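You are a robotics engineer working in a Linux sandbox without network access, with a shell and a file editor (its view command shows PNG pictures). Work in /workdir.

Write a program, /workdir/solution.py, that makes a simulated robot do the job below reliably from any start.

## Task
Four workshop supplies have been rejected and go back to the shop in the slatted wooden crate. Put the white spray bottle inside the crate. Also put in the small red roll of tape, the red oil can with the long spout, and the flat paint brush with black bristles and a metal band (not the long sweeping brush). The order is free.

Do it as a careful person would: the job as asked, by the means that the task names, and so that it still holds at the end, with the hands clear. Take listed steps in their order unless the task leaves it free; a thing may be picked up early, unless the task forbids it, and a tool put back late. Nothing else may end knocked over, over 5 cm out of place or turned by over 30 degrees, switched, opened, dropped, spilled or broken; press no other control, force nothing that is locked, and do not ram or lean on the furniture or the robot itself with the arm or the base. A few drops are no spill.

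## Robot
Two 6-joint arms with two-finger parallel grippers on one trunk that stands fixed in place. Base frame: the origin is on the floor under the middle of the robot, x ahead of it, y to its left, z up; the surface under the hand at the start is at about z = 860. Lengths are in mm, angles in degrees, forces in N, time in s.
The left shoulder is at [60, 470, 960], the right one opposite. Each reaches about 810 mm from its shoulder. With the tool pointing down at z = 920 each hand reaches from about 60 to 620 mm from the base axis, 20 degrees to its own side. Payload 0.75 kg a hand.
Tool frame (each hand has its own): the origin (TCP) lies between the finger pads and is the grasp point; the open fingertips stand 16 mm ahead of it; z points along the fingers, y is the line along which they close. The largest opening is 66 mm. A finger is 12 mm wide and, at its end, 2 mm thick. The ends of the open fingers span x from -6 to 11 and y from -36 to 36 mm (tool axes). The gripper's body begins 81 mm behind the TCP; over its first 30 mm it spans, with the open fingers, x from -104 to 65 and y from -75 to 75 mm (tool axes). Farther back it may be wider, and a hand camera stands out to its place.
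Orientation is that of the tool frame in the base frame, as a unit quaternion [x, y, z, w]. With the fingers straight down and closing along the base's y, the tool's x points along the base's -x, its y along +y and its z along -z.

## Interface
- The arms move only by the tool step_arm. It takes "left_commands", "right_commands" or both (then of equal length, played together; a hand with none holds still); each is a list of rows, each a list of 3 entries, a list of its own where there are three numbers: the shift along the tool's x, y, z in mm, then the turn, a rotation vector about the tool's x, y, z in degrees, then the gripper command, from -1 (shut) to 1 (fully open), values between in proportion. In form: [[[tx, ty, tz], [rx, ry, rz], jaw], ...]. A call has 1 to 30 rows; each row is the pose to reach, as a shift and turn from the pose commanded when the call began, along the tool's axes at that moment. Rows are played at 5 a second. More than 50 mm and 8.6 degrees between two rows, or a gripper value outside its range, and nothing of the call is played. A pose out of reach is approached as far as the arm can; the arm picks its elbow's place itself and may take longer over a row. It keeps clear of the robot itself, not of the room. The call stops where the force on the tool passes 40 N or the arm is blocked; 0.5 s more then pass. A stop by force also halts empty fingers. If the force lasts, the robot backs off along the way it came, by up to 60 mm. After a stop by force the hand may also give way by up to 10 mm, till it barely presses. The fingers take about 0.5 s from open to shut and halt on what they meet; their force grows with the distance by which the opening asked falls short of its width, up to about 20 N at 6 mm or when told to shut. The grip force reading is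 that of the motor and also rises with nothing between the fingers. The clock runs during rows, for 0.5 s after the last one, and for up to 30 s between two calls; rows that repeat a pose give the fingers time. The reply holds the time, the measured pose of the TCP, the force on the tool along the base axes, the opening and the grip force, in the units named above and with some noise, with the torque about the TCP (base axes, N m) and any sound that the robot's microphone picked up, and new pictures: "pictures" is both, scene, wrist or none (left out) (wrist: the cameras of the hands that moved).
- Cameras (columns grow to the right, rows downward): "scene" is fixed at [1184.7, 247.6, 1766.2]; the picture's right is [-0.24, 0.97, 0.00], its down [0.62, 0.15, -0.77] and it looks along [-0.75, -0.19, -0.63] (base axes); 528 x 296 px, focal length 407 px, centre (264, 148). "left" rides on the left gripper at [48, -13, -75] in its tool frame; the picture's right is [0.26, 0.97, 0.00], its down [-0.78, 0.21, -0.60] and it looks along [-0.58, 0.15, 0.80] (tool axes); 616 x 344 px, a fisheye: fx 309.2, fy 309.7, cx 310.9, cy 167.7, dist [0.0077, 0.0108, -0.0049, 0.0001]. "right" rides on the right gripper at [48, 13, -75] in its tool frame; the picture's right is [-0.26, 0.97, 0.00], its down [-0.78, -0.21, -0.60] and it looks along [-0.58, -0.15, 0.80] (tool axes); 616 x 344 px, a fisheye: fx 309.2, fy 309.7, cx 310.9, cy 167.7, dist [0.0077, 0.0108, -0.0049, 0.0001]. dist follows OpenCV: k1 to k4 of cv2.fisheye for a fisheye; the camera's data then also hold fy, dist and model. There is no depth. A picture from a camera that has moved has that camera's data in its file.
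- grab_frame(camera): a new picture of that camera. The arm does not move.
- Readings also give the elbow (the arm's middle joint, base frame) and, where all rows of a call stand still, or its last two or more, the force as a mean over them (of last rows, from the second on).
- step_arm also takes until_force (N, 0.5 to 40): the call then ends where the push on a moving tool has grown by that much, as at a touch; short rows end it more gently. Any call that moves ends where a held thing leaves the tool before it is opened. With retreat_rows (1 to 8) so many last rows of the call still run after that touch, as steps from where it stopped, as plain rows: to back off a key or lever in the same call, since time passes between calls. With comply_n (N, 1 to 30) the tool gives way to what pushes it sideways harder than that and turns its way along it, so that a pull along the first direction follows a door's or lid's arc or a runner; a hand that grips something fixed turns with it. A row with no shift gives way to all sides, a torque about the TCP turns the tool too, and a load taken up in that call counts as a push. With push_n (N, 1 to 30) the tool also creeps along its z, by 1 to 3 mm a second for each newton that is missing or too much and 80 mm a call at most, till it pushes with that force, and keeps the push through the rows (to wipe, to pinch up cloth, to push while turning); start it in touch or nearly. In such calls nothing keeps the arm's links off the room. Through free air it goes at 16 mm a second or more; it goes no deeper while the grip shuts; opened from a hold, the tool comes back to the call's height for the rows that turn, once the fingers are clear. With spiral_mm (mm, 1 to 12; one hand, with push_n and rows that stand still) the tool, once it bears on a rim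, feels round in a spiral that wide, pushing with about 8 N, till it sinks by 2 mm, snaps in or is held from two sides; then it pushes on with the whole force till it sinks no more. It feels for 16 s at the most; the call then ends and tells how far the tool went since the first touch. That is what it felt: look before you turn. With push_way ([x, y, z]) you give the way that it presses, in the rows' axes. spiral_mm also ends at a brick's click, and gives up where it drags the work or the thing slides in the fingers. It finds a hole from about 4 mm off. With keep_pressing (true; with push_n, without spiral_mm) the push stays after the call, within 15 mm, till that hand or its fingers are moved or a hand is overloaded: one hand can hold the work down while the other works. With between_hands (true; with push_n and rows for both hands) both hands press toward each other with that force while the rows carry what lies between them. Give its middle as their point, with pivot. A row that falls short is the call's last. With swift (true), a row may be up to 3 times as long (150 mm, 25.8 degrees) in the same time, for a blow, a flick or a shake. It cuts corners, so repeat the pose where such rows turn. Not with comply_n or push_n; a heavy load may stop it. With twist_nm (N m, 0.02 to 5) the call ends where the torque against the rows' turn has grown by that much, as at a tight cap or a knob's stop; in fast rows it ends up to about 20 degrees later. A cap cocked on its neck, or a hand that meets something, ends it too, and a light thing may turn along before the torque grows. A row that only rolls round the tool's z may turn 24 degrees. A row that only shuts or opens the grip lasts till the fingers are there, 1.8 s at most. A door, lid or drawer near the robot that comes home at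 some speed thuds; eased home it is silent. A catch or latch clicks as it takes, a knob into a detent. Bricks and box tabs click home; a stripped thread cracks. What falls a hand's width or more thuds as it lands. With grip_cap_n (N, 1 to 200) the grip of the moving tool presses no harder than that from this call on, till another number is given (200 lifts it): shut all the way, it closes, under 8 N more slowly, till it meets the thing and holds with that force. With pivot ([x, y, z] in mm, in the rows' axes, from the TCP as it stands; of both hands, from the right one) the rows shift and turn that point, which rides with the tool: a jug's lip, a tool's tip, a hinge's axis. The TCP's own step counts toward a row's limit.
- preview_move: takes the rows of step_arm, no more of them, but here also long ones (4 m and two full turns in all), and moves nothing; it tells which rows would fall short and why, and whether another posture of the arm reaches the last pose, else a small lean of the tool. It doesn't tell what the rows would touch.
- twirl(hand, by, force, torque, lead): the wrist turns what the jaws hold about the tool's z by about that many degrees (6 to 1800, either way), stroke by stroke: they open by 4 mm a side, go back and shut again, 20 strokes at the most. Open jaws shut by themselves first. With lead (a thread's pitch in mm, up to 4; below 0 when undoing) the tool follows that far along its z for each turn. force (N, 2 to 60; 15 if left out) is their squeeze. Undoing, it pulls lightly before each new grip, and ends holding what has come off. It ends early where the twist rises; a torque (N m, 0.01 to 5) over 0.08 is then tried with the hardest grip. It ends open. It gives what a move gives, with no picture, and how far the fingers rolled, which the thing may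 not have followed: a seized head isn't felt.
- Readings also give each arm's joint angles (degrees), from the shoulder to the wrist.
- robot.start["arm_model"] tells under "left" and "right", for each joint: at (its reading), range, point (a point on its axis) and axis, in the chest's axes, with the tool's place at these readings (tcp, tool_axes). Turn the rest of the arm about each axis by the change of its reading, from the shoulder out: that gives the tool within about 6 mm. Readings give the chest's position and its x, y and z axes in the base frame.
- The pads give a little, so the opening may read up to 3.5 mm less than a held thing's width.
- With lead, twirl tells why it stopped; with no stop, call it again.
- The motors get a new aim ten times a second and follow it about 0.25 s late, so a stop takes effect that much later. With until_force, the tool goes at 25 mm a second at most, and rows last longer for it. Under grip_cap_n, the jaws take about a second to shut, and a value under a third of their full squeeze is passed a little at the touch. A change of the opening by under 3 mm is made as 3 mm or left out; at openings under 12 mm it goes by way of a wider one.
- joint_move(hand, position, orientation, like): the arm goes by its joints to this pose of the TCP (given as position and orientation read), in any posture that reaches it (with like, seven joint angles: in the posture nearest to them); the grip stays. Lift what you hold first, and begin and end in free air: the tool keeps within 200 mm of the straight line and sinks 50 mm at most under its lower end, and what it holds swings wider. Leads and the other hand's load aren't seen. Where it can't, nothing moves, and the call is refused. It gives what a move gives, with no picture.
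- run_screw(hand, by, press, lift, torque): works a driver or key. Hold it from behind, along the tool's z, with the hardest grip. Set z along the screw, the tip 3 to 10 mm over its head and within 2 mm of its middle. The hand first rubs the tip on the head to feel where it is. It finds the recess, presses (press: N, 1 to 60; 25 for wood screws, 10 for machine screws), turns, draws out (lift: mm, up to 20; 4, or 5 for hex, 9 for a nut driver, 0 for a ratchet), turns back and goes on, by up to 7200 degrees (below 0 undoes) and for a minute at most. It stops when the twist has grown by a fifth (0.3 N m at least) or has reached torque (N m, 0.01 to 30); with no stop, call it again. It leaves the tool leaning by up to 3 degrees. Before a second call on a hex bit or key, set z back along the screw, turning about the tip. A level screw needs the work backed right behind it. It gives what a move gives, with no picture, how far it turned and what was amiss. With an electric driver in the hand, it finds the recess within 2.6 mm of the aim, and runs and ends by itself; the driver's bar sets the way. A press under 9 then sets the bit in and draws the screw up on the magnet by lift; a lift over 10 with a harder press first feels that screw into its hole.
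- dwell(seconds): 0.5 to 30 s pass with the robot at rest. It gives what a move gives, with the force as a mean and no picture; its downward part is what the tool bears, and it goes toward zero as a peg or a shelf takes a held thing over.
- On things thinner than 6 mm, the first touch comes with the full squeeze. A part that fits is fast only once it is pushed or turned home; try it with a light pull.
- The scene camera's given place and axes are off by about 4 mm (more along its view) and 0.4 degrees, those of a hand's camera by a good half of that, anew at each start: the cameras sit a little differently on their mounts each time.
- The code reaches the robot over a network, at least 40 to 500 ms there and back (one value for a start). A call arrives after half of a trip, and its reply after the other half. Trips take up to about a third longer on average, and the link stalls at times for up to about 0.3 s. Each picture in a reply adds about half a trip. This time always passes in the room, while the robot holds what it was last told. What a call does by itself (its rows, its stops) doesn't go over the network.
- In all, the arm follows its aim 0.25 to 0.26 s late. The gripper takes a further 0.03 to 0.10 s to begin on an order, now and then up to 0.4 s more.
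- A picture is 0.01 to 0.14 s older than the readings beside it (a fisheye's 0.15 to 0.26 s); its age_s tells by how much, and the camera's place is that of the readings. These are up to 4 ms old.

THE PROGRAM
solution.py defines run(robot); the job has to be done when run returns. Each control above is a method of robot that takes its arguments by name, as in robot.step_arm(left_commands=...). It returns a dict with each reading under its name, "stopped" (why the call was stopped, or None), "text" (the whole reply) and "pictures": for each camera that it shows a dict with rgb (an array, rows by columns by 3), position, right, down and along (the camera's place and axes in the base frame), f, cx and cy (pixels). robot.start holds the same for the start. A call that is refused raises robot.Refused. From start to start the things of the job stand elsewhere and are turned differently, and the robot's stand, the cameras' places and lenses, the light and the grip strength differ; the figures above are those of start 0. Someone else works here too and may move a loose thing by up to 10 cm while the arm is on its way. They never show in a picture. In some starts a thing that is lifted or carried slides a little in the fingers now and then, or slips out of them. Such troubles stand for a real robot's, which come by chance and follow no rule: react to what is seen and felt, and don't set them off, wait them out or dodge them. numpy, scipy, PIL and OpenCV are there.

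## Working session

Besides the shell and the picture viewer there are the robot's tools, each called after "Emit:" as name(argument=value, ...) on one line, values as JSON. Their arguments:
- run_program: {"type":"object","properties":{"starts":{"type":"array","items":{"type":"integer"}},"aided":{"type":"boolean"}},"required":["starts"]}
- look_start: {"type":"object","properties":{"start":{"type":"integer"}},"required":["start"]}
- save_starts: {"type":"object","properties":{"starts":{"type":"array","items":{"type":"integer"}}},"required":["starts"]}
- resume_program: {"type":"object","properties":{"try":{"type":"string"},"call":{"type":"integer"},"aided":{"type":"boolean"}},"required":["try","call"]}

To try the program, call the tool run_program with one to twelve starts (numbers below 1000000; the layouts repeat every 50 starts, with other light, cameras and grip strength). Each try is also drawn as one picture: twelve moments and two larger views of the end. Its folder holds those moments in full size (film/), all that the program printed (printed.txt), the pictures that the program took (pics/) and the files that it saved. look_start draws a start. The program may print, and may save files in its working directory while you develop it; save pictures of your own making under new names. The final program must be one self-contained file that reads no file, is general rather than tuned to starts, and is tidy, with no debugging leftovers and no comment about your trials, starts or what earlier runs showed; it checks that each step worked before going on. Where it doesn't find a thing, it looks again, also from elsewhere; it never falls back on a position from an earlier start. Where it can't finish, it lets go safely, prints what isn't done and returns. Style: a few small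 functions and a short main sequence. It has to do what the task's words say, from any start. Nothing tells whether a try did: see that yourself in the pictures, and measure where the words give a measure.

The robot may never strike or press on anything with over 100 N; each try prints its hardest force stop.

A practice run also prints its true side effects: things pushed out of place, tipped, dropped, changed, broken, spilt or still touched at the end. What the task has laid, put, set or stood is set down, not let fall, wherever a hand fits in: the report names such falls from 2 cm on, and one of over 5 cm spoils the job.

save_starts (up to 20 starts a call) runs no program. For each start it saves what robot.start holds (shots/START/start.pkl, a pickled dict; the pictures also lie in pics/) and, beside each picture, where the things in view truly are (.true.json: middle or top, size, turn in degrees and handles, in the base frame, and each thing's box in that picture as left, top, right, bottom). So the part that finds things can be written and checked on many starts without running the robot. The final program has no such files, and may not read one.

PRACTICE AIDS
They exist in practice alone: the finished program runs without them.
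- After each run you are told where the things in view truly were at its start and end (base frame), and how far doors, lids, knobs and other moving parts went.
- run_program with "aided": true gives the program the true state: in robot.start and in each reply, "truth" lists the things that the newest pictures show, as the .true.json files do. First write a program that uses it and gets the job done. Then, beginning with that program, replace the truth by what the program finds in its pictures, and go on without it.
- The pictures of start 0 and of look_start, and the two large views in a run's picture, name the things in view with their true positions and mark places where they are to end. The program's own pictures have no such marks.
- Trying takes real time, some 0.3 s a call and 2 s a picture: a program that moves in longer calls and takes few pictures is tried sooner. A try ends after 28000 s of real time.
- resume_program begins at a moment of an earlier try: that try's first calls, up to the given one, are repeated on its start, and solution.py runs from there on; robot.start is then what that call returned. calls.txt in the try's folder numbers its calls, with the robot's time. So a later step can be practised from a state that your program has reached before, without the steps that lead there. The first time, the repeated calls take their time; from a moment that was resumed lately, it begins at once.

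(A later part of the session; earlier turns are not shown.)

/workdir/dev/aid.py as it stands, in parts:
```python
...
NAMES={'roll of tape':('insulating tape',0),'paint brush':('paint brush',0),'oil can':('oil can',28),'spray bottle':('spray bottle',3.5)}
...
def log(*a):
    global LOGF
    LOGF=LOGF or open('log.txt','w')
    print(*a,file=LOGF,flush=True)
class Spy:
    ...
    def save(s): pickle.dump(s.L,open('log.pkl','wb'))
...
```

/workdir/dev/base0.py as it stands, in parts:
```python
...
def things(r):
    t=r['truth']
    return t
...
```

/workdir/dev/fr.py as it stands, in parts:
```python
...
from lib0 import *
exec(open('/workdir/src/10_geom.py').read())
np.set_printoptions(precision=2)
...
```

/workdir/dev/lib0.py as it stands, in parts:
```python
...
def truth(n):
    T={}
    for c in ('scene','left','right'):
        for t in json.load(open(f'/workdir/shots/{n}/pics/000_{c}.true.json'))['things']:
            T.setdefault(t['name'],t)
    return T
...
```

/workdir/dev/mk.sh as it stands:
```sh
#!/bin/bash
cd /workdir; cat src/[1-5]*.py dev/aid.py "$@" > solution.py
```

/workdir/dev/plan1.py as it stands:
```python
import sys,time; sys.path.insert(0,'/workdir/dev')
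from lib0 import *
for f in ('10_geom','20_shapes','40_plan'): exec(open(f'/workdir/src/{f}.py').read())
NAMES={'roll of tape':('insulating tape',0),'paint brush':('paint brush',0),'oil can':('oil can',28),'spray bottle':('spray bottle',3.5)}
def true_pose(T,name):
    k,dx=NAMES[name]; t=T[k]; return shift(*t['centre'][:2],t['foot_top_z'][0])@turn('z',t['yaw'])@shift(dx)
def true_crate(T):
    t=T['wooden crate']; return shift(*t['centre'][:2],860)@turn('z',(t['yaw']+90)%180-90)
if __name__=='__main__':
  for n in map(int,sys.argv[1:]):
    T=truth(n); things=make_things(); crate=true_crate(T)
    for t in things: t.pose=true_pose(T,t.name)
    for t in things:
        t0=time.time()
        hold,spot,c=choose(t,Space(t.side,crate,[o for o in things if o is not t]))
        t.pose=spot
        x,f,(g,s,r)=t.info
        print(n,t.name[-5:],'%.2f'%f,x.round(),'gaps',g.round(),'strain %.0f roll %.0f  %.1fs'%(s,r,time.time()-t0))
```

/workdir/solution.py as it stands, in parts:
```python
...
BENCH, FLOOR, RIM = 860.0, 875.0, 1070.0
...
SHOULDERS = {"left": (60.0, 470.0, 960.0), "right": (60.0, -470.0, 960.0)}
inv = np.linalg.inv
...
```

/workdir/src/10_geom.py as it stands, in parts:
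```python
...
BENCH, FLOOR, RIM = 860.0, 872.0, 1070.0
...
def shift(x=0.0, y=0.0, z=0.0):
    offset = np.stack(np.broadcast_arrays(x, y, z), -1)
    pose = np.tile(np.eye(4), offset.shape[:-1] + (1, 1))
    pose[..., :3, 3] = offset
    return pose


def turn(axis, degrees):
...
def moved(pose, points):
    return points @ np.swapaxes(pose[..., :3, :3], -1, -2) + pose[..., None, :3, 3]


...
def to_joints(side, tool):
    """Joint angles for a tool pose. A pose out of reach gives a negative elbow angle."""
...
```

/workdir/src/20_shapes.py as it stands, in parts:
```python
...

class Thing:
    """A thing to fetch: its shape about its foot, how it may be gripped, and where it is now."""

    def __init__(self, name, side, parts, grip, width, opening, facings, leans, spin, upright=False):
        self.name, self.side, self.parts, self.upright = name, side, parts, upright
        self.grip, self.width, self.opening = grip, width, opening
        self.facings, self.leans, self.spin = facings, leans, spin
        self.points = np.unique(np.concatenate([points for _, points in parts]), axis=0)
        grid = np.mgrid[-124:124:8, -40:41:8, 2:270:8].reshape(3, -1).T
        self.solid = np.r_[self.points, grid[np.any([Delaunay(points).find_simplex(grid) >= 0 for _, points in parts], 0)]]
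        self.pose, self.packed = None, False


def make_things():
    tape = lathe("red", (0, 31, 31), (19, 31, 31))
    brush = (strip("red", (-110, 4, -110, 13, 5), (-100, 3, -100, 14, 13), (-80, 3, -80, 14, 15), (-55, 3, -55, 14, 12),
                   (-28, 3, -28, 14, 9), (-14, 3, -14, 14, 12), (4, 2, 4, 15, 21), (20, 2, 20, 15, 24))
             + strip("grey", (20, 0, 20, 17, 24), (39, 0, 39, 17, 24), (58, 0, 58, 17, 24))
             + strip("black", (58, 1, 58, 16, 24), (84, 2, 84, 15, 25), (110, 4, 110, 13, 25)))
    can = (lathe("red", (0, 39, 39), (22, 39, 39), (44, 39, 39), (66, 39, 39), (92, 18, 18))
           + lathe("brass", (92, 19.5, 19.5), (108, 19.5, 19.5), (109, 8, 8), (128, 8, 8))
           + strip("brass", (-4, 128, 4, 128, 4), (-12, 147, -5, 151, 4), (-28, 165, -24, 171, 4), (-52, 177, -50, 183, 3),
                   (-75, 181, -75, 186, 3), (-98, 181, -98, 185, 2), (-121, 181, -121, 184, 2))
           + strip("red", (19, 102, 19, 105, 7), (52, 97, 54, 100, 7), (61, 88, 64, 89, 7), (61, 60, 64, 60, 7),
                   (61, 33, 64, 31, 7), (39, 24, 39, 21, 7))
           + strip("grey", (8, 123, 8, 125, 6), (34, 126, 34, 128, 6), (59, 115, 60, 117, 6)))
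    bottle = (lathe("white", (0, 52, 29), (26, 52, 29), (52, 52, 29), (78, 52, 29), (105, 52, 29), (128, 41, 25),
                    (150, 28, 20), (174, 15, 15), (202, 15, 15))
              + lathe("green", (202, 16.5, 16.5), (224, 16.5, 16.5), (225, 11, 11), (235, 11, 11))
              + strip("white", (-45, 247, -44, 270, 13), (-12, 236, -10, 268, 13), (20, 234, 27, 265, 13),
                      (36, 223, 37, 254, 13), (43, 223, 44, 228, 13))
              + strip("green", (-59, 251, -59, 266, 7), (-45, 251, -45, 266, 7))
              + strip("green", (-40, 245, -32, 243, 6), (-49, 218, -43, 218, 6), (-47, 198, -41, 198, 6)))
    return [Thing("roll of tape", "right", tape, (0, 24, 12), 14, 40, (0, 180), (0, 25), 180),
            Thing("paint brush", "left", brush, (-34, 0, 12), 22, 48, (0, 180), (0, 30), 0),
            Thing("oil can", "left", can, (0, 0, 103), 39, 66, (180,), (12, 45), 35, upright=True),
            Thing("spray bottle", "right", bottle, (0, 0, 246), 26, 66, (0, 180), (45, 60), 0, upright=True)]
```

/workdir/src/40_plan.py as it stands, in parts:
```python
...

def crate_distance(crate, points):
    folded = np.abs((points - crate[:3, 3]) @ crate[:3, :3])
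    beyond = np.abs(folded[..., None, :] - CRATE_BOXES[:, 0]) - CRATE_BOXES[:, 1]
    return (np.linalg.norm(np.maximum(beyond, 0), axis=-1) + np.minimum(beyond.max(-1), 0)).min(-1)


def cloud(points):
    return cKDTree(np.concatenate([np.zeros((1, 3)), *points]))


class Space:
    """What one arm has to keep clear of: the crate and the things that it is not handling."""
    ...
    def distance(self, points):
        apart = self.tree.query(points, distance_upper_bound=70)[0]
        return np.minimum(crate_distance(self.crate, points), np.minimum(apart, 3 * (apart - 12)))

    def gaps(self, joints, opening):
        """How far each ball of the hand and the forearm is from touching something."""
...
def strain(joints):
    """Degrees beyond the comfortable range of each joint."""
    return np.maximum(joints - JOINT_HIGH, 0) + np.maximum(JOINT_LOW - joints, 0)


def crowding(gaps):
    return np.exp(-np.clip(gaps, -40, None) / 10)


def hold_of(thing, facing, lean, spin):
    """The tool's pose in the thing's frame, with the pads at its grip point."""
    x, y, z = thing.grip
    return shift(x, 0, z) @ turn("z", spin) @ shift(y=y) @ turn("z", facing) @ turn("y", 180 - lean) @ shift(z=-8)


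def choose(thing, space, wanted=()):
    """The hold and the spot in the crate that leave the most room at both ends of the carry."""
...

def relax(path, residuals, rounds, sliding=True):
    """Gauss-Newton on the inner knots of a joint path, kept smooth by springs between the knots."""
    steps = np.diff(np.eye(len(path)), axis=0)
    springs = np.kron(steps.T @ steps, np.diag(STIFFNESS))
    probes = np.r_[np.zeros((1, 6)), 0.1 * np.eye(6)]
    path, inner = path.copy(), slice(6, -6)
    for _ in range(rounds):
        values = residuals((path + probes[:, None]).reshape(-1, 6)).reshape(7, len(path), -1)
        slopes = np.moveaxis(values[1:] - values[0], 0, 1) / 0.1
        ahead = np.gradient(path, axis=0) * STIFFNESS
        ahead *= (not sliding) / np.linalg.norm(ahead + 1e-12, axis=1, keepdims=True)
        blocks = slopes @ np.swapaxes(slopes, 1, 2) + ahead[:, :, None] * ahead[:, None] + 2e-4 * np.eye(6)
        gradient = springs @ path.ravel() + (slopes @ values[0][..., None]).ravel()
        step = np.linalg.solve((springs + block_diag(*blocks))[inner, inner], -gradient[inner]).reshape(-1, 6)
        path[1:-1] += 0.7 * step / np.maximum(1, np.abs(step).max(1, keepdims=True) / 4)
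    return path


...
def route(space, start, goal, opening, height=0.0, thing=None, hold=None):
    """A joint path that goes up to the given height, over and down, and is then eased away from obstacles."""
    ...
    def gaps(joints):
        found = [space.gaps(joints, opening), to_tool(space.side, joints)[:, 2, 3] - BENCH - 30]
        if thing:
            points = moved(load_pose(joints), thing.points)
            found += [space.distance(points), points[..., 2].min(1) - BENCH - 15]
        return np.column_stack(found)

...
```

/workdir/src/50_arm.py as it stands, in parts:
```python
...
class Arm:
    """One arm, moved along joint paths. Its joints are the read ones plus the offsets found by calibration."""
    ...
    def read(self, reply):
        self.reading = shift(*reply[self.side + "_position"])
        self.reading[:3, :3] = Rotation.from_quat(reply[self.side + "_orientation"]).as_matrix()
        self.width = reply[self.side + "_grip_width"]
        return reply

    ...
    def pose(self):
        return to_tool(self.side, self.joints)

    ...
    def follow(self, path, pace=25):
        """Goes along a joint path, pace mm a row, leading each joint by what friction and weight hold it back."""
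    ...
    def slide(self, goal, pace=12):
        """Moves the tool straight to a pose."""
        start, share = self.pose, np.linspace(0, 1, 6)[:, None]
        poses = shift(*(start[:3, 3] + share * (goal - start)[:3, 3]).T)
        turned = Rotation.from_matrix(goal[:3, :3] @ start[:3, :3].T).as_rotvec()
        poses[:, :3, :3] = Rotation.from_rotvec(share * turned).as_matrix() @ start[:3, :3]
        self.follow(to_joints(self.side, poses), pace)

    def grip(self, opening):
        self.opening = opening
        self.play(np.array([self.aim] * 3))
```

```bash
cd /workdir/dev; cat > plan4.py <<'E'
from plan1 import *
for n in map(int,sys.argv[1:]):
    T=truth(n); things=make_things(); crate=true_crate(T); t0=time.time()
    t=things[2]; t.pose=true_pose(T,t.name); sp=Space(t.side,crate,[])
    for label,leans,fac in (('norm',(12,45),(180,)),('60',(12,60),(180,)),('flip',(-45,-5),(0,))):
      t.leans,t.facings=leans,fac
      hold,spot,c=choose(t,sp); x,f,(g,s,r)=t.info
      qa,qb=to_joints('left',t.pose@hold),to_joints('left',spot@hold)
      print(n,label,'can',t.pose[:2,3],T['oil can']['yaw'],'%.2f'%f,x[1:6].round(),g.round(),'\n     ',qa.round(),sp.gaps(qa[None],66).argmin(),qb.round(),sp.gaps(qb[None],59).argmin())
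E
OMP_NUM_THREADS=1 python3 plan4.py 6 13 17 22 25 26 34 37
```

```text
6 norm can [490.8 274.8] 107.0 0.03 [ 33.  -0. -46.  -4. -37.] [90. 90. 44. 53. 62. inf] 
      [-12.  24.  86. -34.  58.  76.] 52 [-54.  55.  31.  10.  62. -19.] 46
6 60 can [490.8 274.8] 107.0 0.03 [ 33.  -1. -45.  -5. -38.] [90. 90. 44. 54. 62. inf] 
      [-12.  24.  85. -34.  58.  77.] 52 [-54.  55.  31.  10.  62. -18.] 46
6 flip can [490.8 274.8] 107.0 0.21 [-45. -35. -55. -51. 115.] [88. 86. 29. 29. 28. inf] 
      [ -7.  39.  68. -44.  86. -70.] 52 [ -51.   54.   39.  -14.   44. -160.] 34
13 norm can [481.5 229.9] -19.0 0.94 [ 19.  35. -56.  13. -23.] [ 2. 25. 40. 48. 51. inf] 
      [-24.  50.  39. -13. 105. 138.] 21 [-51.  52.  33.   9.  78. -29.] 27
13 60 can [481.5 229.9] -19.0 0.94 [ 19.  35. -56.  13. -23.] [ 2. 25. 41. 49. 50. inf] 
      [-24.  50.  39. -13. 105. 138.] 21 [-51.  52.  33.   9.  78. -28.] 27
13 flip can [481.5 229.9] -19.0 2.19 [-15.  35. -79.  69.  84.] [ 0. 22.  2. 24. 19. inf] 
      [-25.  47.  44. -10. 100. -42.] 22 [ -41.   44.   46.  -12.   81. -124.] 33
17 norm can [414.2 130.9] 174.0 0.09 [ 42. -35. -48.  -4. -52.] [38. 60. 34. 40. 80. inf] 
      [-45.  16. 101.   8.  21. -11.] 8 [-54.  58.  30.   2.  50.  -3.] 31
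17 60 can [414.2 130.9] 174.0 0.09 [ 42. -35. -48.  -4. -52.] [38. 60. 34. 40. 80. inf] 
      [-45.  16. 101.   7.  21. -10.] 8 [-54.  58.  30.   2.  50.  -3.] 31
17 flip can [414.2 130.9] 174.0 1.70 [-25. -27. -90.  64.  95.] [23. 42. -2. 19. 18. inf] 
      [-46.  23.  85.   8.  48. 163.] 27 [ -48.   54.   32.  -16.   74. -141.] 33
22 norm can [544.4 213.1] -85.0 2.15 [ 18. -35. -83.  38. -53.] [18.  8. 20. 31. 45. inf] 
      [-35.  55.  30.  18.  96. -93.] 28 [-51.  52.  33.  -0.  77.   2.] 22
22 60 can [544.4 213.1] -85.0 2.15 [ 18. -35. -83.  38. -55.] [18.  8. 21. 30. 46. inf] 
      [-35.  55.  30.  18.  96. -93.] 28 [-51.  52.  33.  -1.  77.   4.] 22
22 flip can [544.4 213.1] -85.0 6.18 [  -5.  -35. -106.   86.  104.] [-7. 31.  5. 17.  8. inf] 
      [-30.  55.  29.   5.  96.  91.] 34 [ -49.   51.   33.   -2.   91. -153.] 34
25 norm can [498.9 144.9] -35.0 16.53 [  12.   35. -142.   85.  -86.] [14. 21. -9.  1. -2. inf] 
      [-34.  73.  -4.  -8. 121. 143.] 27 [-54.  50.  35.  -6.  84.  32.] 28
25 60 can [498.9 144.9] -35.0 16.60 [  12.   35. -141.   84.  -86.] [ 14.  21. -10.   1.  -2.  inf] 
      [-34.  73.  -4.  -8. 122. 143.] 27 [-54.  51.  35.  -6.  85.  32.] 22
25 flip can [498.9 144.9] -35.0 10.66 [  -6.   35. -144.  100.  108.] [ 8. 32. -9. -3. -3. inf] 
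      [-35.  63.  14.  -4. 108. -36.] 16 [ -55.   52.   32.   -2.   90. -162.] 16
26 norm can [446.2 149.2] -14.0 0.47 [ 19.  35. -87.  43. -55.] [25. 44. 15. 24. 34. inf] 
      [-33.  51.  37. -16. 103. 124.] 21 [-58.  52.  33.   1.  76.  -3.] 22
26 60 can [446.2 149.2] -14.0 0.47 [ 19.  35. -88.  43. -54.] [25. 44. 14. 24. 34. inf] 
      [-33.  51.  37. -16. 103. 124.] 21 [-59.  52.  33.   1.  76.  -4.] 22
26 flip can [446.2 149.2] -14.0 1.25 [-14.  35. -95.  70.  91.] [22. 43.  2. 26. 14. inf] 
      [-35.  49.  41. -12.  99. -57.] 22 [ -54.   52.   33.   -8.   83. -145.] 33
34 norm can [415. 171.] -178.0 0.17 [ 38. -35. -45.  -7. -57.] [22. 39. 42. 49. 84. inf] 
      [-43.  13. 103.  13.  27. -19.] 8 [-47.  55.  33.  -7.  54.  12.] 22
34 60 can [415. 171.] -178.0 0.17 [ 37. -35. -45.  -6. -56.] [22. 39. 42. 49. 83. inf] 
      [-43.  13. 103.  13.  28. -19.] 8 [-47.  56.  33.  -7.  54.  11.] 22
34 flip can [415. 171.] -178.0 0.39 [-43. -34. -60. -46. 115.] [22. 40. 24. 24. 32. inf] 
      [-44.  12. 107.  24.  20. 149.] 0 [ -49.   59.   30.  -14.   50. -159.] 34
37 norm can [473.  232.5] -177.0 0.06 [ 42. -35. -23. -25. -45.] [36. 52. 44. 60. 77. inf] 
      [-29.  14. 104.  -6.  20.   7.] 16 [-48.  46.  53.  -1.  40.   1.] 49
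37 60 can [473.  232.5] -177.0 0.06 [ 42. -35. -24. -26. -45.] [36. 52. 44. 60. 76. inf] 
      [-29.  14. 104.  -6.  20.   8.] 16 [-49.  46.  53.   0.  40.  -0.] 49
37 flip can [473.  232.5] -177.0 0.22 [-43. -28. -17. -46. 124.] [26. 39. 36. 36. 35. inf] 
      [-32.  14. 105.  14.  20. 161.] 27 [ -47.   51.   44.  -13.   44. -160.] 34
```

```bash
cd /workdir; python3 - <<'E'
s=open('src/10_geom.py').read()
s="from collections import namedtuple\n\n"+s
open('src/10_geom.py','w').write(s)
s=open('src/20_shapes.py').read()
old=s[s.index("    def __init__(self, name"):s.index("        self.points =")]
s=s.replace(old,'''    def __init__(self, name, side, parts, grips, upright=False):
        self.name, self.side, self.parts, self.grips, self.upright = name, side, parts, grips, upright
''')
s=s.replace("class Thing:",'''Grip = namedtuple("Grip", "point width opening facings leans spin penalty", defaults=[0, 0])


class Thing:''')
old=s[s.index('    return [Thing("roll'):]
s=s.replace(old,'''    return [Thing("roll of tape", "right", tape, [Grip((0, 24, 12), 14, 40, (0, 180), (0, 25), 180)]),
            Thing("paint brush", "left", brush, [Grip((-34, 0, 12), 22, 48, (0, 180), (0, 30))]),
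            Thing("oil can", "left", can, [Grip((0, 0, 103), 39, 66, (180,), (12, 45), 35),
                                           Grip((-5, 0, 140), 8, 40, (180,), (-20, 45), 0, 0.15)], upright=True),
            Thing("spray bottle", "right", bottle, [Grip((0, 0, 246), 26, 66, (0, 180), (45, 60))], upright=True)]
''')
open('src/20_shapes.py','w').write(s)
s=open('src/40_plan.py').read()
old=s[s.index("def hold_of("):s.index("def relax(")]
new='''def hold_of(grip, facing, lean, spin):
    """The tool's pose in the thing's frame, with the pads at the grip's point."""
    x, y, z = grip.point
    return shift(x, 0, z) @ turn("z", spin) @ shift(y=y) @ turn("z", facing) @ turn("y", 180 - lean) @ shift(z=-8)


def plan_with(grip, thing, space, kept):
    """The hold and the spot in the crate that leave the most room at both ends of the carry."""
    def unpack(v):
        facing = np.take(grip.facings, v[0].astype(int))
        spot = space.crate @ shift(v[3], v[4], FLOOR - BENCH + v[6]) @ turn("z", v[5] - v[2] - facing)
        return hold_of(grip, facing, v[1], v[2]), spot

    def terms(v):
        hold, spot = unpack(v)
        poses = [thing.pose @ hold, thing.pose @ hold @ shift(z=-50), spot @ hold, shift(z=50) @ spot @ hold]
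        joints = [to_joints(space.side, pose) for pose in poses]
        openings = grip.opening, grip.opening, grip.width + 20, grip.width + 20
        gaps = [space.gaps(q, opening).min(1) for q, opening in zip(joints, openings)]
        gaps.append(space.distance(moved(spot, thing.points)).min(1))
        gaps.append(2 * np.maximum(kept.query(moved(spot, thing.points), distance_upper_bound=40)[0].min(1), 12) - 12)
        return np.array(gaps), sum(strain(q).sum(1) for q in joints), np.abs(joints[0][:, 5]) + np.abs(joints[2][:, 5])

    def cost(v):
        gaps, strained, roll = terms(v)
        return crowding(gaps).sum(0) + 0.2 * strained + 0.01 * v[6] + 0.0003 * np.abs(v[2]) * thing.upright + 0.0001 * roll

    bounds = [(0, len(grip.facings) - 0.01), grip.leans, (-grip.spin, grip.spin), (-150, 150), (-100, 100),
              (-130, 130), (0, 0 if thing.upright else 14)]
    best = differential_evolution(cost, bounds, vectorized=True, updating="deferred", popsize=20, maxiter=60,
                                  polish=False, seed=0)
    return Plan(best.fun + grip.penalty, grip, *unpack(best.x), (best.x, [a[..., 0] for a in terms(best.x[:, None])]))


def choose(thing, space, wanted=()):
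    return min((plan_with(grip, thing, space, cloud(wanted)) for grip in thing.grips), key=lambda plan: plan.cost)


'''
s=s.replace(old,new).replace("def crate_distance(",'''Plan = namedtuple("Plan", "cost grip hold spot info")


def crate_distance(''',1)
open('src/40_plan.py','w').write(s)
E
cat > dev/plan3.py <<'E'
from plan1 import *
for n in map(int,sys.argv[1:]):
    T=truth(n); things=make_things(); crate=true_crate(T); t0=time.time()
    for t in things: t.pose=true_pose(T,t.name)
    want={}
    for t in things[2:]: want[t]=moved(choose(t,Space(t.side,crate,[]),want.values()).spot,t.solid)
    out=[]
    for t in things:
        want.pop(t,None)
        p=choose(t,Space(t.side,crate,[o for o in things if o is not t]),want.values())
        t.pose=p.spot
        x,(g,s,r)=p.info
        out.append('%s%d %3.0f %3.0f %3.0f s%.0f l%3.0f'%(t.name[-3:],t.grips.index(p.grip),g[:2].min(),g[2:4].min(),g[4],s,x[1]))
    print('%2d'%n,crate[:2,3],' | '.join(out),'%.0fs'%(time.time()-t0),flush=True)
E
cd dev; export OMP_NUM_THREADS=1; (python3 plan3.py 0 1 5 6 7 12 13 17 > /tmp/p1 & python3 plan3.py 19 22 25 26 31 32 34 37 > /tmp/p2; wait); cat /tmp/p1 /tmp/p2
```

```text
 0 [520. -40.] ape0  89  20  62 s0 l 12 | ush0  42  11  22 s0 l 13 | can0  33  15   4 s0 l 45 | tle0  70  48  42 s0 l 54 14s
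 1 [470. -90.] ape0  95  21  43 s0 l 24 | ush0  96  10  34 s0 l 15 | can0  69  17  13 s0 l 43 | tle0  51  84  48 s0 l 46 17s
 5 [520.  10.] ape0  87  18  62 s0 l 15 | ush0  73  15  32 s0 l 17 | can0  25  19  17 s0 l 44 | tle0  87  47  21 s0 l 45 11s
 6 [520. -40.] ape0  96  19  64 s0 l 11 | ush0  65  10  27 s0 l 19 | can1  90  10   5 s0 l 26 | tle0  52  47  40 s0 l 54 15s
 7 [470. -90.] ape0  95  35  80 s0 l  4 | ush0  51   8  28 s0 l 14 | can0  81   9  18 s0 l 45 | tle0  81  83  52 s0 l 47 14s
12 [513.  34.] ape0  95  15  57 s0 l 14 | ush0  83  18  43 s0 l  8 | can0  30  14   9 s0 l 35 | tle0  86  47  48 s0 l 60 13s
13 [520.  10.] ape0  96  18  59 s0 l 15 | ush0  87  18  34 s0 l 13 | can1  16  15   2 s13 l  1 | tle0  95  58  39 s0 l 60 13s
17 [520. -90.] ape0  95  24  66 s0 l  4 | ush0  74  -5  19 s0 l 23 | can1  12  -1  -3 s0 l 16 | tle0  47  53  31 s0 l 45 14s
19 [470. -40.] ape0  95  24  66 s0 l  2 | ush0  92  15  32 s0 l 13 | can0  21  17   7 s0 l 45 | tle0  46  62  46 s0 l 45 15s
22 [520. -40.] ape0  84  18  51 s0 l  7 | ush0  83  13  26 s0 l 16 | can1  72   7   3 s0 l-16 | tle0  79  45  38 s0 l 55 13s
25 [520. -90.] ape0  46  22  99 s0 l 12 | ush0  95   2   6 s0 l 19 | can1  43  -1 -23 s33 l-19 | tle0  83  74  73 s0 l 46 15s
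26 [470. -90.] ape0  91  34  59 s0 l  3 | ush0  87   8  22 s0 l 13 | can0  25   5  10 s20 l 19 | tle0  92  86  63 s0 l 45 13s
31 [461.  -8.] ape0  95  20  65 s0 l  4 | ush0  84  20  38 s0 l  5 | can1  42  14   7 s0 l-14 | tle0  62  71  52 s0 l 45 14s
32 [470. -90.] ape0  95  22  36 s0 l 24 | ush0  88  10  29 s0 l 13 | can0  29  16  14 s0 l 43 | tle0  92  90  56 s0 l 47 17s
34 [549. -36.] ape0  93  20  60 s0 l 13 | ush0  95   4  20 s0 l 18 | can1  10   4   3 s0 l 15 | tle0  83  49  24 s0 l 46 12s
37 [518.   2.] ape0  96  19  58 s0 l 13 | ush0  80  17  40 s0 l 15 | can0  30  30  -3 s0 l 34 | tle0  67  46  41 s0 l 60 17s
```

```bash
cd /workdir; python3 - <<'E'
s=open('src/20_shapes.py').read()
s=s.replace('grips, upright=False):\n        self.name, self.side, self.parts, self.grips, self.upright = name, side, parts, grips, upright','grips, tilt, upright=False):\n        self.name, self.side, self.parts = name, side, parts\n        self.grips, self.tilt, self.upright = grips, tilt, upright')
old=s[s.index('    return [Thing("roll'):]
s=s.replace(old,'''    return [Thing("roll of tape", "right", tape, [Grip((0, 24, 12), 14, 40, (0, 180), (0, 25), 180)], 0),
            Thing("paint brush", "left", brush, [Grip((-34, 0, 12), 22, 48, (0, 180), (0, 30)),
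                                                 Grip((-82, 0, 12), 29, 54, (0, 180), (0, 30), 0, 0.05)], 8),
            Thing("oil can", "left", can, [Grip((0, 0, 103), 39, 66, (180,), (12, 45), 35),
                                           Grip((-5, 0, 140), 8, 40, (180,), (-20, 45), 0, 0.15)], 14, upright=True),
            Thing("spray bottle", "right", bottle, [Grip((0, 0, 246), 26, 66, (0, 180), (45, 60))], 0, upright=True)]
''')
open('src/20_shapes.py','w').write(s)
s=open('src/40_plan.py').read()
old=s[s.index("    def unpack(v):"):s.index("def choose(")]
new='''    def unpack(v):
        facing, lean, spin, x, y, yaw, drop, tilt = v
        facing = np.take(grip.facings, facing.astype(int))
        spot = space.crate @ shift(x, y, FLOOR - BENCH) @ turn("z", yaw - spin - facing)
        fall = np.maximum(drop, -moved(turn("y", tilt), thing.points)[..., 2].min(-1))
        return hold_of(grip, facing, lean, spin), spot, spot @ shift(z=fall) @ turn("y", tilt)

    def terms(v):
        hold, spot, release = unpack(v)
        poses = [thing.pose @ hold, thing.pose @ hold @ shift(z=-50), release @ hold, shift(z=50) @ release @ hold]
        joints = [to_joints(space.side, pose) for pose in poses]
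        openings = grip.opening, grip.opening, grip.width + 20, grip.width + 20
        gaps = [space.gaps(q, opening).min(1) for q, opening in zip(joints, openings)]
        gaps.append(space.distance(np.concatenate([moved(spot, thing.points), moved(release, thing.points[::3])], 1)).min(1))
        gaps.append(2 * np.maximum(kept.query(moved(spot, thing.points), distance_upper_bound=40)[0].min(1), 12) - 12)
        return np.array(gaps), sum(strain(q).sum(1) for q in joints), np.abs(joints[0][:, 5]) + np.abs(joints[2][:, 5]), (release - spot)[:, 2, 3]

    def cost(v):
        gaps, strained, roll, fall = terms(v)
        return (crowding(gaps).sum(0) + 0.2 * strained + 0.01 * fall + 0.0001 * roll
                + thing.upright * (0.0003 * np.abs(v[2]) + 0.01 * np.abs(v[7])))

    bounds = [(0, len(grip.facings) - 0.01), grip.leans, (-grip.spin, grip.spin), (-150, 150), (-100, 100),
              (-130, 130), (0, 0 if thing.upright else 14), (-thing.tilt, thing.tilt)]
    best = differential_evolution(cost, bounds, vectorized=True, updating="deferred", popsize=20, maxiter=60,
                                  polish=False, seed=0)
    return Plan(best.fun + grip.penalty, grip, *unpack(best.x), (best.x, [a[..., 0] for a in terms(best.x[:, None])]))


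'''
s=s.replace(old,new).replace("cost grip hold spot info","cost grip hold spot release info")
open('src/40_plan.py','w').write(s)
s=open('dev/plan3.py').read()
s=s.replace("x,(g,s,r)=","x,(g,s,r,f)=").replace("l%3.0f'","l%3.0f t%3.0f'").replace("s,x[1]))","s,x[1],x[7]))")
open('dev/plan3.py','w').write(s)
E
cd dev; export OMP_NUM_THREADS=1; (python3 plan3.py 0 1 5 6 7 12 13 17 > /tmp/p1 & python3 plan3.py 19 22 25 26 31 32 34 37 > /tmp/p2; wait); cat /tmp/p1 /tmp/p2 | cut -d'|' -f2-
```

```text
 ush0  34  12  24 s0 l 18 t  6 | can1  64  11  18 s0 l 24 t 11 | tle0  70  49  42 s0 l 54 t  0 19s
 ush0  95  12  36 s0 l 23 t  8 | can0  66  17  15 s0 l 42 t -0 | tle0  51  84  48 s0 l 45 t  0 25s
 ush1  67  23  39 s0 l 17 t  8 | can0  58  23   4 s0 l 39 t  7 | tle0  87  48  23 s0 l 46 t  0 18s
 ush0  60  17  32 s0 l 24 t  8 | can0  89  19  20 s0 l 43 t  3 | tle0  47  55  42 s0 l 60 t  0 23s
 ush0  91  13  36 s0 l 24 t  8 | can0  85  16  16 s0 l 42 t  0 | tle0  81  87  52 s0 l 46 t  0 27s
 ush0  79  22  42 s0 l 20 t  8 | can0  30  28  28 s0 l 35 t  5 | tle0  88  48  19 s0 l 48 t  0 20s
 ush1  84  25  47 s0 l 20 t  8 | can0   2  27  23 s0 l 19 t 13 | tle0  95  41  18 s0 l 56 t  0 21s
 ush1  62   6  23 s0 l 30 t  7 | can1   8   8  14 s0 l 24 t 14 | tle0  47  50  26 s0 l 45 t  0 24s
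 ush1  86  16  20 s0 l 29 t  8 | can0  21  36  40 s0 l 45 t -0 | tle0  46  48  18 s0 l 47 t  0 26s
 ush1  75  17  39 s0 l 26 t  8 | can1  67  20  -2 s0 l-13 t -7 | tle0  79  38  20 s0 l 56 t  0 19s
 ush0  48   4   4 s0 l 13 t  8 | can1  42  -6  -3 s30 l-17 t-14 | tle0  83  72  68 s0 l 46 t  0 19s
 ush0  85  10  23 s0 l 25 t  8 | can0  25  12   8 s0 l 18 t 14 | tle0  92  59  47 s0 l 45 t  0 26s
 ush0  78  22  38 s0 l 21 t  7 | can0  38  29  29 s0 l 33 t  8 | tle0  53  69  33 s0 l 58 t  0 24s
 ush0  85  11  30 s0 l 25 t  8 | can0  29  22  17 s0 l 43 t  1 | tle0  91  58  27 s0 l 54 t  0 27s
 ush1  94   8  22 s0 l 28 t  7 | can0  22  28  21 s0 l 42 t  4 | tle0  82  49  26 s0 l 46 t  0 21s
 ush1  75  22  42 s0 l 18 t  8 | can1  17  18  10 s0 l  5 t 11 | tle0  68  60  41 s0 l 59 t  0 23s
```

```bash
cd /workdir; cat > dev/e4.py <<'E'
def run(robot):
    robot=Spy(robot)
    try: job(robot)
    except Exception as e:
        import traceback; log(traceback.format_exc()); print('crash',e)
        robot.grab_frame(camera='scene')
    finally: robot.save()
def job(robot):
    things=make_things(); crate=true_crate(robot.T)
    arms={s:Arm(robot,s) for s in SHOULDERS}
    HOME=np.array([0,-8,76,0,112,0.]); last={}
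    def shot(t,tag,cam=True):
        if cam: robot.grab_frame(camera=t.side)
        else: robot.grab_frame(camera='scene')
        for k in [v[0] for v in NAMES.values()]+['wooden crate']:
            u=robot.T.get(k)
            if u and (k not in last or np.abs(np.subtract(u['centre'],last[k])).max()>2):
                log('T',tag,k,u['centre'],u['yaw'],u.get('tilt'),u['foot_top_z']); last[k]=u['centre']
        log('M',tag,arms[t.side].miss if hasattr(arms[t.side],'miss') else '')
    for s in arms: robot.grab_frame(camera=s)
    for t in things:
        if NAMES[t.name][0] in robot.T: t.pose=true_pose(robot.T,t.name)
    shot(things[0],'start',False)
    want={}
    for t in things[2:]: want[t]=moved(choose(t,Space(t.side,crate,[]),want.values()).spot,t.solid)
    for t in things:
      want.pop(t,None); arm=arms[t.side]
      for attempt in range(3):
        t.pose=true_pose(robot.T,t.name); crate=true_crate(robot.T)
        if robot.T[NAMES[t.name][0]].get('tilt',0)>20: log('LYING'); break
        sp=Space(t.side,crate,[o for o in things if o is not t])
        p=choose(t,sp,want.values()); log('P',t.name,t.grips.index(p.grip),p.info); hold=p.hold
        pre=t.pose@hold@shift(z=-60)
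        arm.opening=p.grip.opening
        try:
            path,g=route(Space(t.side,crate,things),arm.joints,to_joints(t.side,pre),arm.opening); log('gap',g)
            arm.follow(path); shot(t,'pre')
            now=true_pose(robot.T,t.name)
            if np.abs(now-t.pose).max()>8: log('MOVED'); continue
            arm.slide(t.pose@hold@shift(z=-15)); log('M near',arm.miss); arm.slide(t.pose@hold); log('M at',arm.miss)
            arm.grip(0); shot(t,'shut')
            hold=inv(t.pose)@arm.pose
            arm.slide(shift(z=40)@arm.pose); shot(t,'lifted')
            b=shift(z=25)@p.release@hold
            path,g=route(sp,arm.joints,to_joints(t.side,b),p.grip.width,RIM+p.grip.point[2]+45,t,hold); log('gap',g)
            arm.follow(path[:len(path)//2+1]); shot(t,'mid'); arm.follow(path[len(path)//2:]); shot(t,'above'); log('want',(shift(z=25)@p.release)[:3,3])
            arm.slide(p.release@hold); shot(t,'down')
            arm.grip(min(66,p.grip.width+20))
            arm.slide(shift(z=45)@arm.pose); t.pose=p.spot; t.packed=True
        except Mishap as e:
            log('MISHAP',e); robot.dwell(seconds=1); shot(t,'mishap'); shot(t,'mishap',False); arm.grip(50)
        path,g=route(Space(t.side,crate,things),arm.joints,HOME,arm.opening,RIM+90); log('gap',g)
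        arm.follow(path); shot(t,'end',False)
        if t.packed: break
E
dev/mk.sh dev/e4.py
```

```text
(no output)
```

Emit:
run_program(starts=[1,2,5,8,13,19], aided=true)

```text
start 1: the program ran to its end; ended at 186 s after 91 calls; force stops 0; side effects: none; picture: runs/006_start1/film.png
truly, at the start (base frame, mm): spray bottle middle [338.0, -323.0, 995.0], turned 143.0 degrees; wooden crate middle [470.0, -90.0, 965.0], turned -180.0 degrees; insulating tape middle [430.0, -562.0, 869.0], turned -96.0 degrees; oil can middle [358.0, 167.0, 953.0], turned -175.0 degrees; paint brush middle [319.0, 371.0, 868.0], turned -26.0 degrees; spray bottle trigger middle [367.0, -345.0, 1085.0], turned to -0.0 degrees (shut 0.0, open 20.0); hex bolt middle [482.0, -488.0, 888.0], turned -163.0 degrees; hex bolt middle [502.0, -423.0, 866.0], turned -109.0 degrees; hex bolt middle [503.0, -371.0, 866.0], turned 83.0 degrees; pine test block middle [535.0, 550.0, 879.0], turned -177.0 degrees; hex nut middle [538.0, -482.0, 864.0], turned 180.0 degrees; hex nut middle [551.0, -394.0, 864.0], turned -134.0 degrees; hex nut middle [568.0, -419.0, 864.0], turned -157.0 degrees; 9/16 inch spanner middle [565.0, 345.0, 864.0], turned -172.0 degrees; safety goggles middle [320.0, 790.0, 897.0], turned -80.0 degrees; flat washer middle [586.0, -472.0, 861.0], turned -169.0 degrees
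truly, at the end (base frame, mm): spray bottle middle [565.0, -95.0, 1007.0], turned -143.0 degrees; wooden crate middle [470.0, -90.0, 965.0], turned -180.0 degrees; insulating tape middle [479.0, -26.0, 881.0], turned -31.0 degrees; oil can middle [329.0, -126.0, 965.0], turned 87.0 degrees; paint brush middle [405.0, -77.0, 880.0], turned -55.0 degrees; hex bolt middle [482.0, -488.0, 888.0], turned -163.0 degrees; hex bolt middle [502.0, -423.0, 866.0], turned -109.0 degrees; hex bolt middle [503.0, -371.0, 866.0], turned 83.0 degrees; pine test block middle [535.0, 550.0, 879.0], turned -177.0 degrees; hex nut middle [538.0, -482.0, 864.0], turned 180.0 degrees; hex nut middle [568.0, -419.0, 864.0], turned -157.0 degrees; safety goggles middle [320.0, 790.0, 897.0], turned -80.0 degrees; 9/16 inch spanner middle [565.0, 345.0, 864.0], turned -172.0 degrees; flat washer middle [586.0, -472.0, 861.0], turned -169.0 degrees; flat washer middle [578.0, -361.0, 861.0], turned -125.0 degrees
truly, parts that move: spray bottle trigger turns from 0 (shut) to 20 (open) degrees: -0 at the start, -0 to -0 on the way, -0 at the end; hanger wheel turns from 0 (shut) to 360 (open) degrees: 0 at the start, 0 to 0 on the way, 0 at the end

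start 2: the program ran to its end; ended at 180 s after 91 calls; force stops 0; side effects: none; picture: runs/006_start2/film.png
truly, at the start (base frame, mm): spray bottle middle [388.0, -312.0, 995.0], turned 36.0 degrees; wooden crate middle [470.0, -40.0, 965.0], turned -180.0 degrees; insulating tape middle [377.0, -461.0, 869.0], turned 63.0 degrees; oil can middle [437.0, 206.0, 953.0], turned 32.0 degrees; paint brush middle [361.0, 429.0, 868.0], turned 79.0 degrees; hex bolt middle [482.0, -438.0, 888.0], turned -163.0 degrees; hex bolt middle [502.0, -373.0, 866.0], turned -109.0 degrees; hex nut middle [538.0, -432.0, 864.0], turned 180.0 degrees; pine test block middle [535.0, 600.0, 879.0], turned -177.0 degrees; 9/16 inch spanner middle [565.0, 395.0, 864.0], turned -172.0 degrees; hex nut middle [551.0, -344.0, 864.0], turned -134.0 degrees; hex nut middle [568.0, -369.0, 864.0], turned -157.0 degrees; flat washer middle [586.0, -422.0, 861.0], turned -169.0 degrees; flat washer middle [614.0, -397.0, 861.0], turned -158.0 degrees; sanding block middle [630.0, 560.0, 875.0], turned -94.0 degrees; flat washer middle [629.0, -438.0, 861.0], turned -180.0 degrees
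truly, at the end (base frame, mm): spray bottle middle [584.0, -17.0, 1007.0], turned 38.0 degrees; wooden crate middle [470.0, -40.0, 965.0], turned 180.0 degrees; insulating tape middle [358.0, -93.0, 881.0], turned -161.0 degrees; oil can middle [486.0, 33.0, 965.0], turned 180.0 degrees; paint brush middle [452.0, -49.0, 880.0], turned -31.0 degrees; hex bolt middle [482.0, -438.0, 888.0], turned -163.0 degrees; hex bolt middle [502.0, -373.0, 866.0], turned -109.0 degrees; hex nut middle [538.0, -432.0, 864.0], turned 180.0 degrees; pine test block middle [535.0, 600.0, 879.0], turned -177.0 degrees; 9/16 inch spanner middle [565.0, 395.0, 864.0], turned -172.0 degrees; flat washer middle [586.0, -422.0, 861.0], turned -169.0 degrees
truly, parts that move: spray bottle trigger turns from 0 (shut) to 20 (open) degrees: -0 at the start, -0 to -0 on the way, -0 at the end; hanger wheel turns from 0 (shut) to 360 (open) degrees: 0 at the start, 0 to 0 on the way, 0 at the end

start 5: the program ran to its end; ended at 219 s after 111 calls; force stops 1, the hardest at 40 N; side effects: none; picture: runs/006_start5/film.png
truly, at the start (base frame, mm): spray bottle middle [347.0, -270.0, 995.0], turned 171.0 degrees; wooden crate middle [520.0, 10.0, 965.0], turned -180.0 degrees; insulating tape middle [451.0, -344.0, 869.0], turned -1.0 degrees; oil can middle [393.0, 263.0, 953.0], turned -170.0 degrees; paint brush middle [387.0, 480.0, 868.0], turned 128.0 degrees; spray bottle trigger middle [384.0, -276.0, 1085.0], turned to -0.0 degrees (shut 0.0, open 20.0); hex bolt middle [532.0, -388.0, 888.0], turned -163.0 degrees; hex bolt middle [552.0, -323.0, 866.0], turned -109.0 degrees; hex nut middle [588.0, -382.0, 864.0], turned 180.0 degrees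; 9/16 inch spanner middle [615.0, 445.0, 864.0], turned -172.0 degrees; hex bolt middle [553.0, -271.0, 866.0], turned 83.0 degrees; pine test block middle [585.0, 650.0, 879.0], turned -177.0 degrees
truly, at the end (base frame, mm): spray bottle middle [576.0, -72.0, 1007.0], turned -177.0 degrees; wooden crate middle [520.0, 10.0, 965.0], turned 180.0 degrees; insulating tape middle [460.0, -35.0, 881.0], turned -108.0 degrees; oil can middle [540.0, 89.0, 965.0], turned 176.0 degrees; paint brush middle [517.0, 24.0, 880.0], turned -15.0 degrees; hex bolt middle [532.0, -388.0, 888.0], turned -163.0 degrees; hex bolt middle [552.0, -323.0, 866.0], turned -109.0 degrees; hex nut middle [588.0, -382.0, 864.0], turned 180.0 degrees; hex bolt middle [553.0, -271.0, 866.0], turned 83.0 degrees; 9/16 inch spanner middle [615.0, 445.0, 864.0], turned -172.0 degrees
truly, parts that move: spray bottle trigger turns from 0 (shut) to 20 (open) degrees: -0 at the start, -0 to -0 on the way, -0 at the end; hanger wheel turns from 0 (shut) to 360 (open) degrees: 0 at the start, 0 to 0 on the way, 0 at the end

start 8: the program ran to its end; ended at 182 s after 87 calls; force stops 0; side effects: none; picture: runs/006_start8/film.png
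truly, at the start (base frame, mm): spray bottle middle [401.0, -350.0, 995.0], turned 177.0 degrees; wooden crate middle [394.0, -89.0, 965.0], turned 2.0 degrees; insulating tape middle [383.0, -607.0, 869.0], turned 73.0 degrees; oil can middle [427.0, 220.0, 953.0], turned -150.0 degrees; paint brush middle [254.0, 253.0, 868.0], turned 106.0 degrees; spray bottle trigger middle [438.0, -352.0, 1085.0], turned to -0.0 degrees (shut 0.0, open 20.0); hex bolt middle [482.0, -488.0, 888.0], turned -163.0 degrees; hex bolt middle [502.0, -423.0, 866.0], turned -109.0 degrees; hex bolt middle [503.0, -371.0, 866.0], turned 83.0 degrees; pine test block middle [535.0, 550.0, 879.0], turned -177.0 degrees; hex nut middle [538.0, -482.0, 864.0], turned 180.0 degrees; hex nut middle [551.0, -394.0, 864.0], turned -134.0 degrees; hex nut middle [568.0, -419.0, 864.0], turned -157.0 degrees; safety goggles middle [320.0, 790.0, 897.0], turned -80.0 degrees; 9/16 inch spanner middle [565.0, 345.0, 864.0], turned -172.0 degrees; flat washer middle [586.0, -472.0, 861.0], turned -169.0 degrees
truly, at the end (base frame, mm): spray bottle middle [499.0, -43.0, 1007.0], turned -132.0 degrees; wooden crate middle [394.0, -89.0, 965.0], turned 2.0 degrees; insulating tape middle [433.0, -153.0, 881.0], turned 57.0 degrees; oil can middle [398.0, -24.0, 965.0], turned -144.0 degrees; paint brush middle [318.0, -86.0, 880.0], turned -71.0 degrees; hex bolt middle [482.0, -488.0, 888.0], turned -163.0 degrees; hex bolt middle [502.0, -423.0, 866.0], turned -109.0 degrees; hex nut middle [538.0, -482.0, 864.0], turned 180.0 degrees; hex nut middle [551.0, -394.0, 864.0], turned -134.0 degrees; hex nut middle [568.0, -419.0, 864.0], turned -157.0 degrees; 9/16 inch spanner middle [565.0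, 345.0, 864.0], turned -172.0 degrees; flat washer middle [586.0, -472.0, 861.0], turned -169.0 degrees; flat washer middle [578.0, -361.0, 861.0], turned -125.0 degrees
truly, parts that move: spray bottle trigger turns from 0 (shut) to 20 (open) degrees: -0 at the start, -0 to -0 on the way, -0 at the end; hanger wheel turns from 0 (shut) to 360 (open) degrees: 0 at the start, 0 to 0 on the way, 0 at the end

start 13: the program ran to its end; ended at 186 s after 90 calls; force stops 0; side effects: none; picture: runs/006_start13/film.png
truly, at the start (base frame, mm): spray bottle middle [337.0, -270.0, 995.0], turned -139.0 degrees; wooden crate middle [520.0, 10.0, 965.0], turned -180.0 degrees; insulating tape middle [472.0, -477.0, 869.0], turned -172.0 degrees; oil can middle [455.0, 239.0, 953.0], turned -19.0 degrees; paint brush middle [344.0, 473.0, 868.0], turned -71.0 degrees; spray bottle trigger middle [364.0, -246.0, 1085.0], turned to -0.0 degrees (shut 0.0, open 20.0); hex bolt middle [532.0, -388.0, 888.0], turned -163.0 degrees; hex bolt middle [552.0, -323.0, 866.0], turned -109.0 degrees; hex nut middle [588.0, -382.0, 864.0], turned 180.0 degrees; 9/16 inch spanner middle [615.0, 445.0, 864.0], turned -172.0 degrees; hex bolt middle [553.0, -271.0, 866.0], turned 83.0 degrees; pine test block middle [585.0, 650.0, 879.0], turned -177.0 degrees
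truly, at the end (base frame, mm): spray bottle middle [395.0, 104.0, 1007.0], turned -146.0 degrees; wooden crate middle [520.0, 10.0, 965.0], turned -180.0 degrees; insulating tape middle [422.0, -58.0, 881.0], turned -138.0 degrees; oil can middle [540.0, 88.0, 965.0], turned -171.0 degrees; paint brush middle [506.0, 0.0, 880.0], turned -30.0 degrees; spray bottle trigger middle [425.0, 125.0, 1097.0], turned to -0.0 degrees (shut 0.0, open 20.0); hex bolt middle [532.0, -388.0, 888.0], turned -163.0 degrees; hex bolt middle [552.0, -323.0, 866.0], turned -109.0 degrees; 9/16 inch spanner middle [615.0, 445.0, 864.0], turned -172.0 degrees
truly, parts that move: spray bottle trigger turns from 0 (shut) to 20 (open) degrees: -0 at the start, -0 to -0 on the way, -0 at the end; hanger wheel turns from 0 (shut) to 360 (open) degrees: 0 at the start, 0 to 0 on the way, 0 at the end

start 19: the program ran to its end; ended at 184 s after 87 calls; force stops 0; side effects: none; picture: runs/006_start19/film.png
truly, at the start (base frame, mm): spray bottle middle [360.0, -263.0, 995.0], turned 9.0 degrees; wooden crate middle [470.0, -40.0, 965.0], turned -180.0 degrees; insulating tape middle [252.0, -400.0, 869.0], turned 171.0 degrees; oil can middle [341.0, 208.0, 953.0], turned -150.0 degrees; paint brush middle [324.0, 410.0, 868.0], turned -54.0 degrees; spray bottle trigger middle [323.0, -269.0, 1085.0], turned to -0.0 degrees (shut 0.0, open 20.0); hex bolt middle [482.0, -438.0, 888.0], turned -163.0 degrees; hex bolt middle [502.0, -373.0, 866.0], turned -109.0 degrees; hex nut middle [538.0, -432.0, 864.0], turned 180.0 degrees; hex bolt middle [503.0, -321.0, 866.0], turned 83.0 degrees; pine test block middle [535.0, 600.0, 879.0], turned -177.0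 degrees; 9/16 inch spanner middle [565.0, 395.0, 864.0], turned -172.0 degrees; hex nut middle [551.0, -344.0, 864.0], turned -134.0 degrees; hex nut middle [568.0, -369.0, 864.0], turned -157.0 degrees; flat washer middle [586.0, -422.0, 861.0], turned -169.0 degrees; flat washer middle [578.0, -311.0, 861.0], turned -125.0 degrees
truly, at the end (base frame, mm): spray bottle middle [338.0, -131.0, 1007.0], turned 110.0 degrees; wooden crate middle [470.0, -40.0, 965.0], turned 180.0 degrees; insulating tape middle [386.0, 10.0, 881.0], turned -156.0 degrees; oil can middle [452.0, -114.0, 965.0], turned 139.0 degrees; paint brush middle [515.0, -65.0, 880.0], turned -48.0 degrees; spray bottle trigger middle [351.0, -165.0, 1097.0], turned to -0.0 degrees (shut 0.0, open 20.0); hex bolt middle [482.0, -438.0, 888.0], turned -163.0 degrees; hex bolt middle [502.0, -373.0, 866.0], turned -109.0 degrees; hex nut middle [538.0, -432.0, 864.0], turned 180.0 degrees; hex bolt middle [503.0, -321.0, 866.0], turned 83.0 degrees; pine test block middle [535.0, 600.0, 879.0], turned -177.0 degrees; hex nut middle [551.0, -344.0, 864.0], turned -134.0 degrees; hex nut middle [568.0, -369.0, 864.0], turned -157.0 degrees; 9/16 inch spanner middle [565.0, 395.0, 864.0], turned -172.0 degrees; hex bolt middle [502.0, -254.0, 866.0], turned -143.0 degrees; flat washer middle [586.0, -422.0, 861.0], turned -169.0 degrees
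truly, parts that move: spray bottle trigger turns from 0 (shut) to 20 (open) degrees: -0 at the start, -0 to -0 on the way, -0 at the end
```

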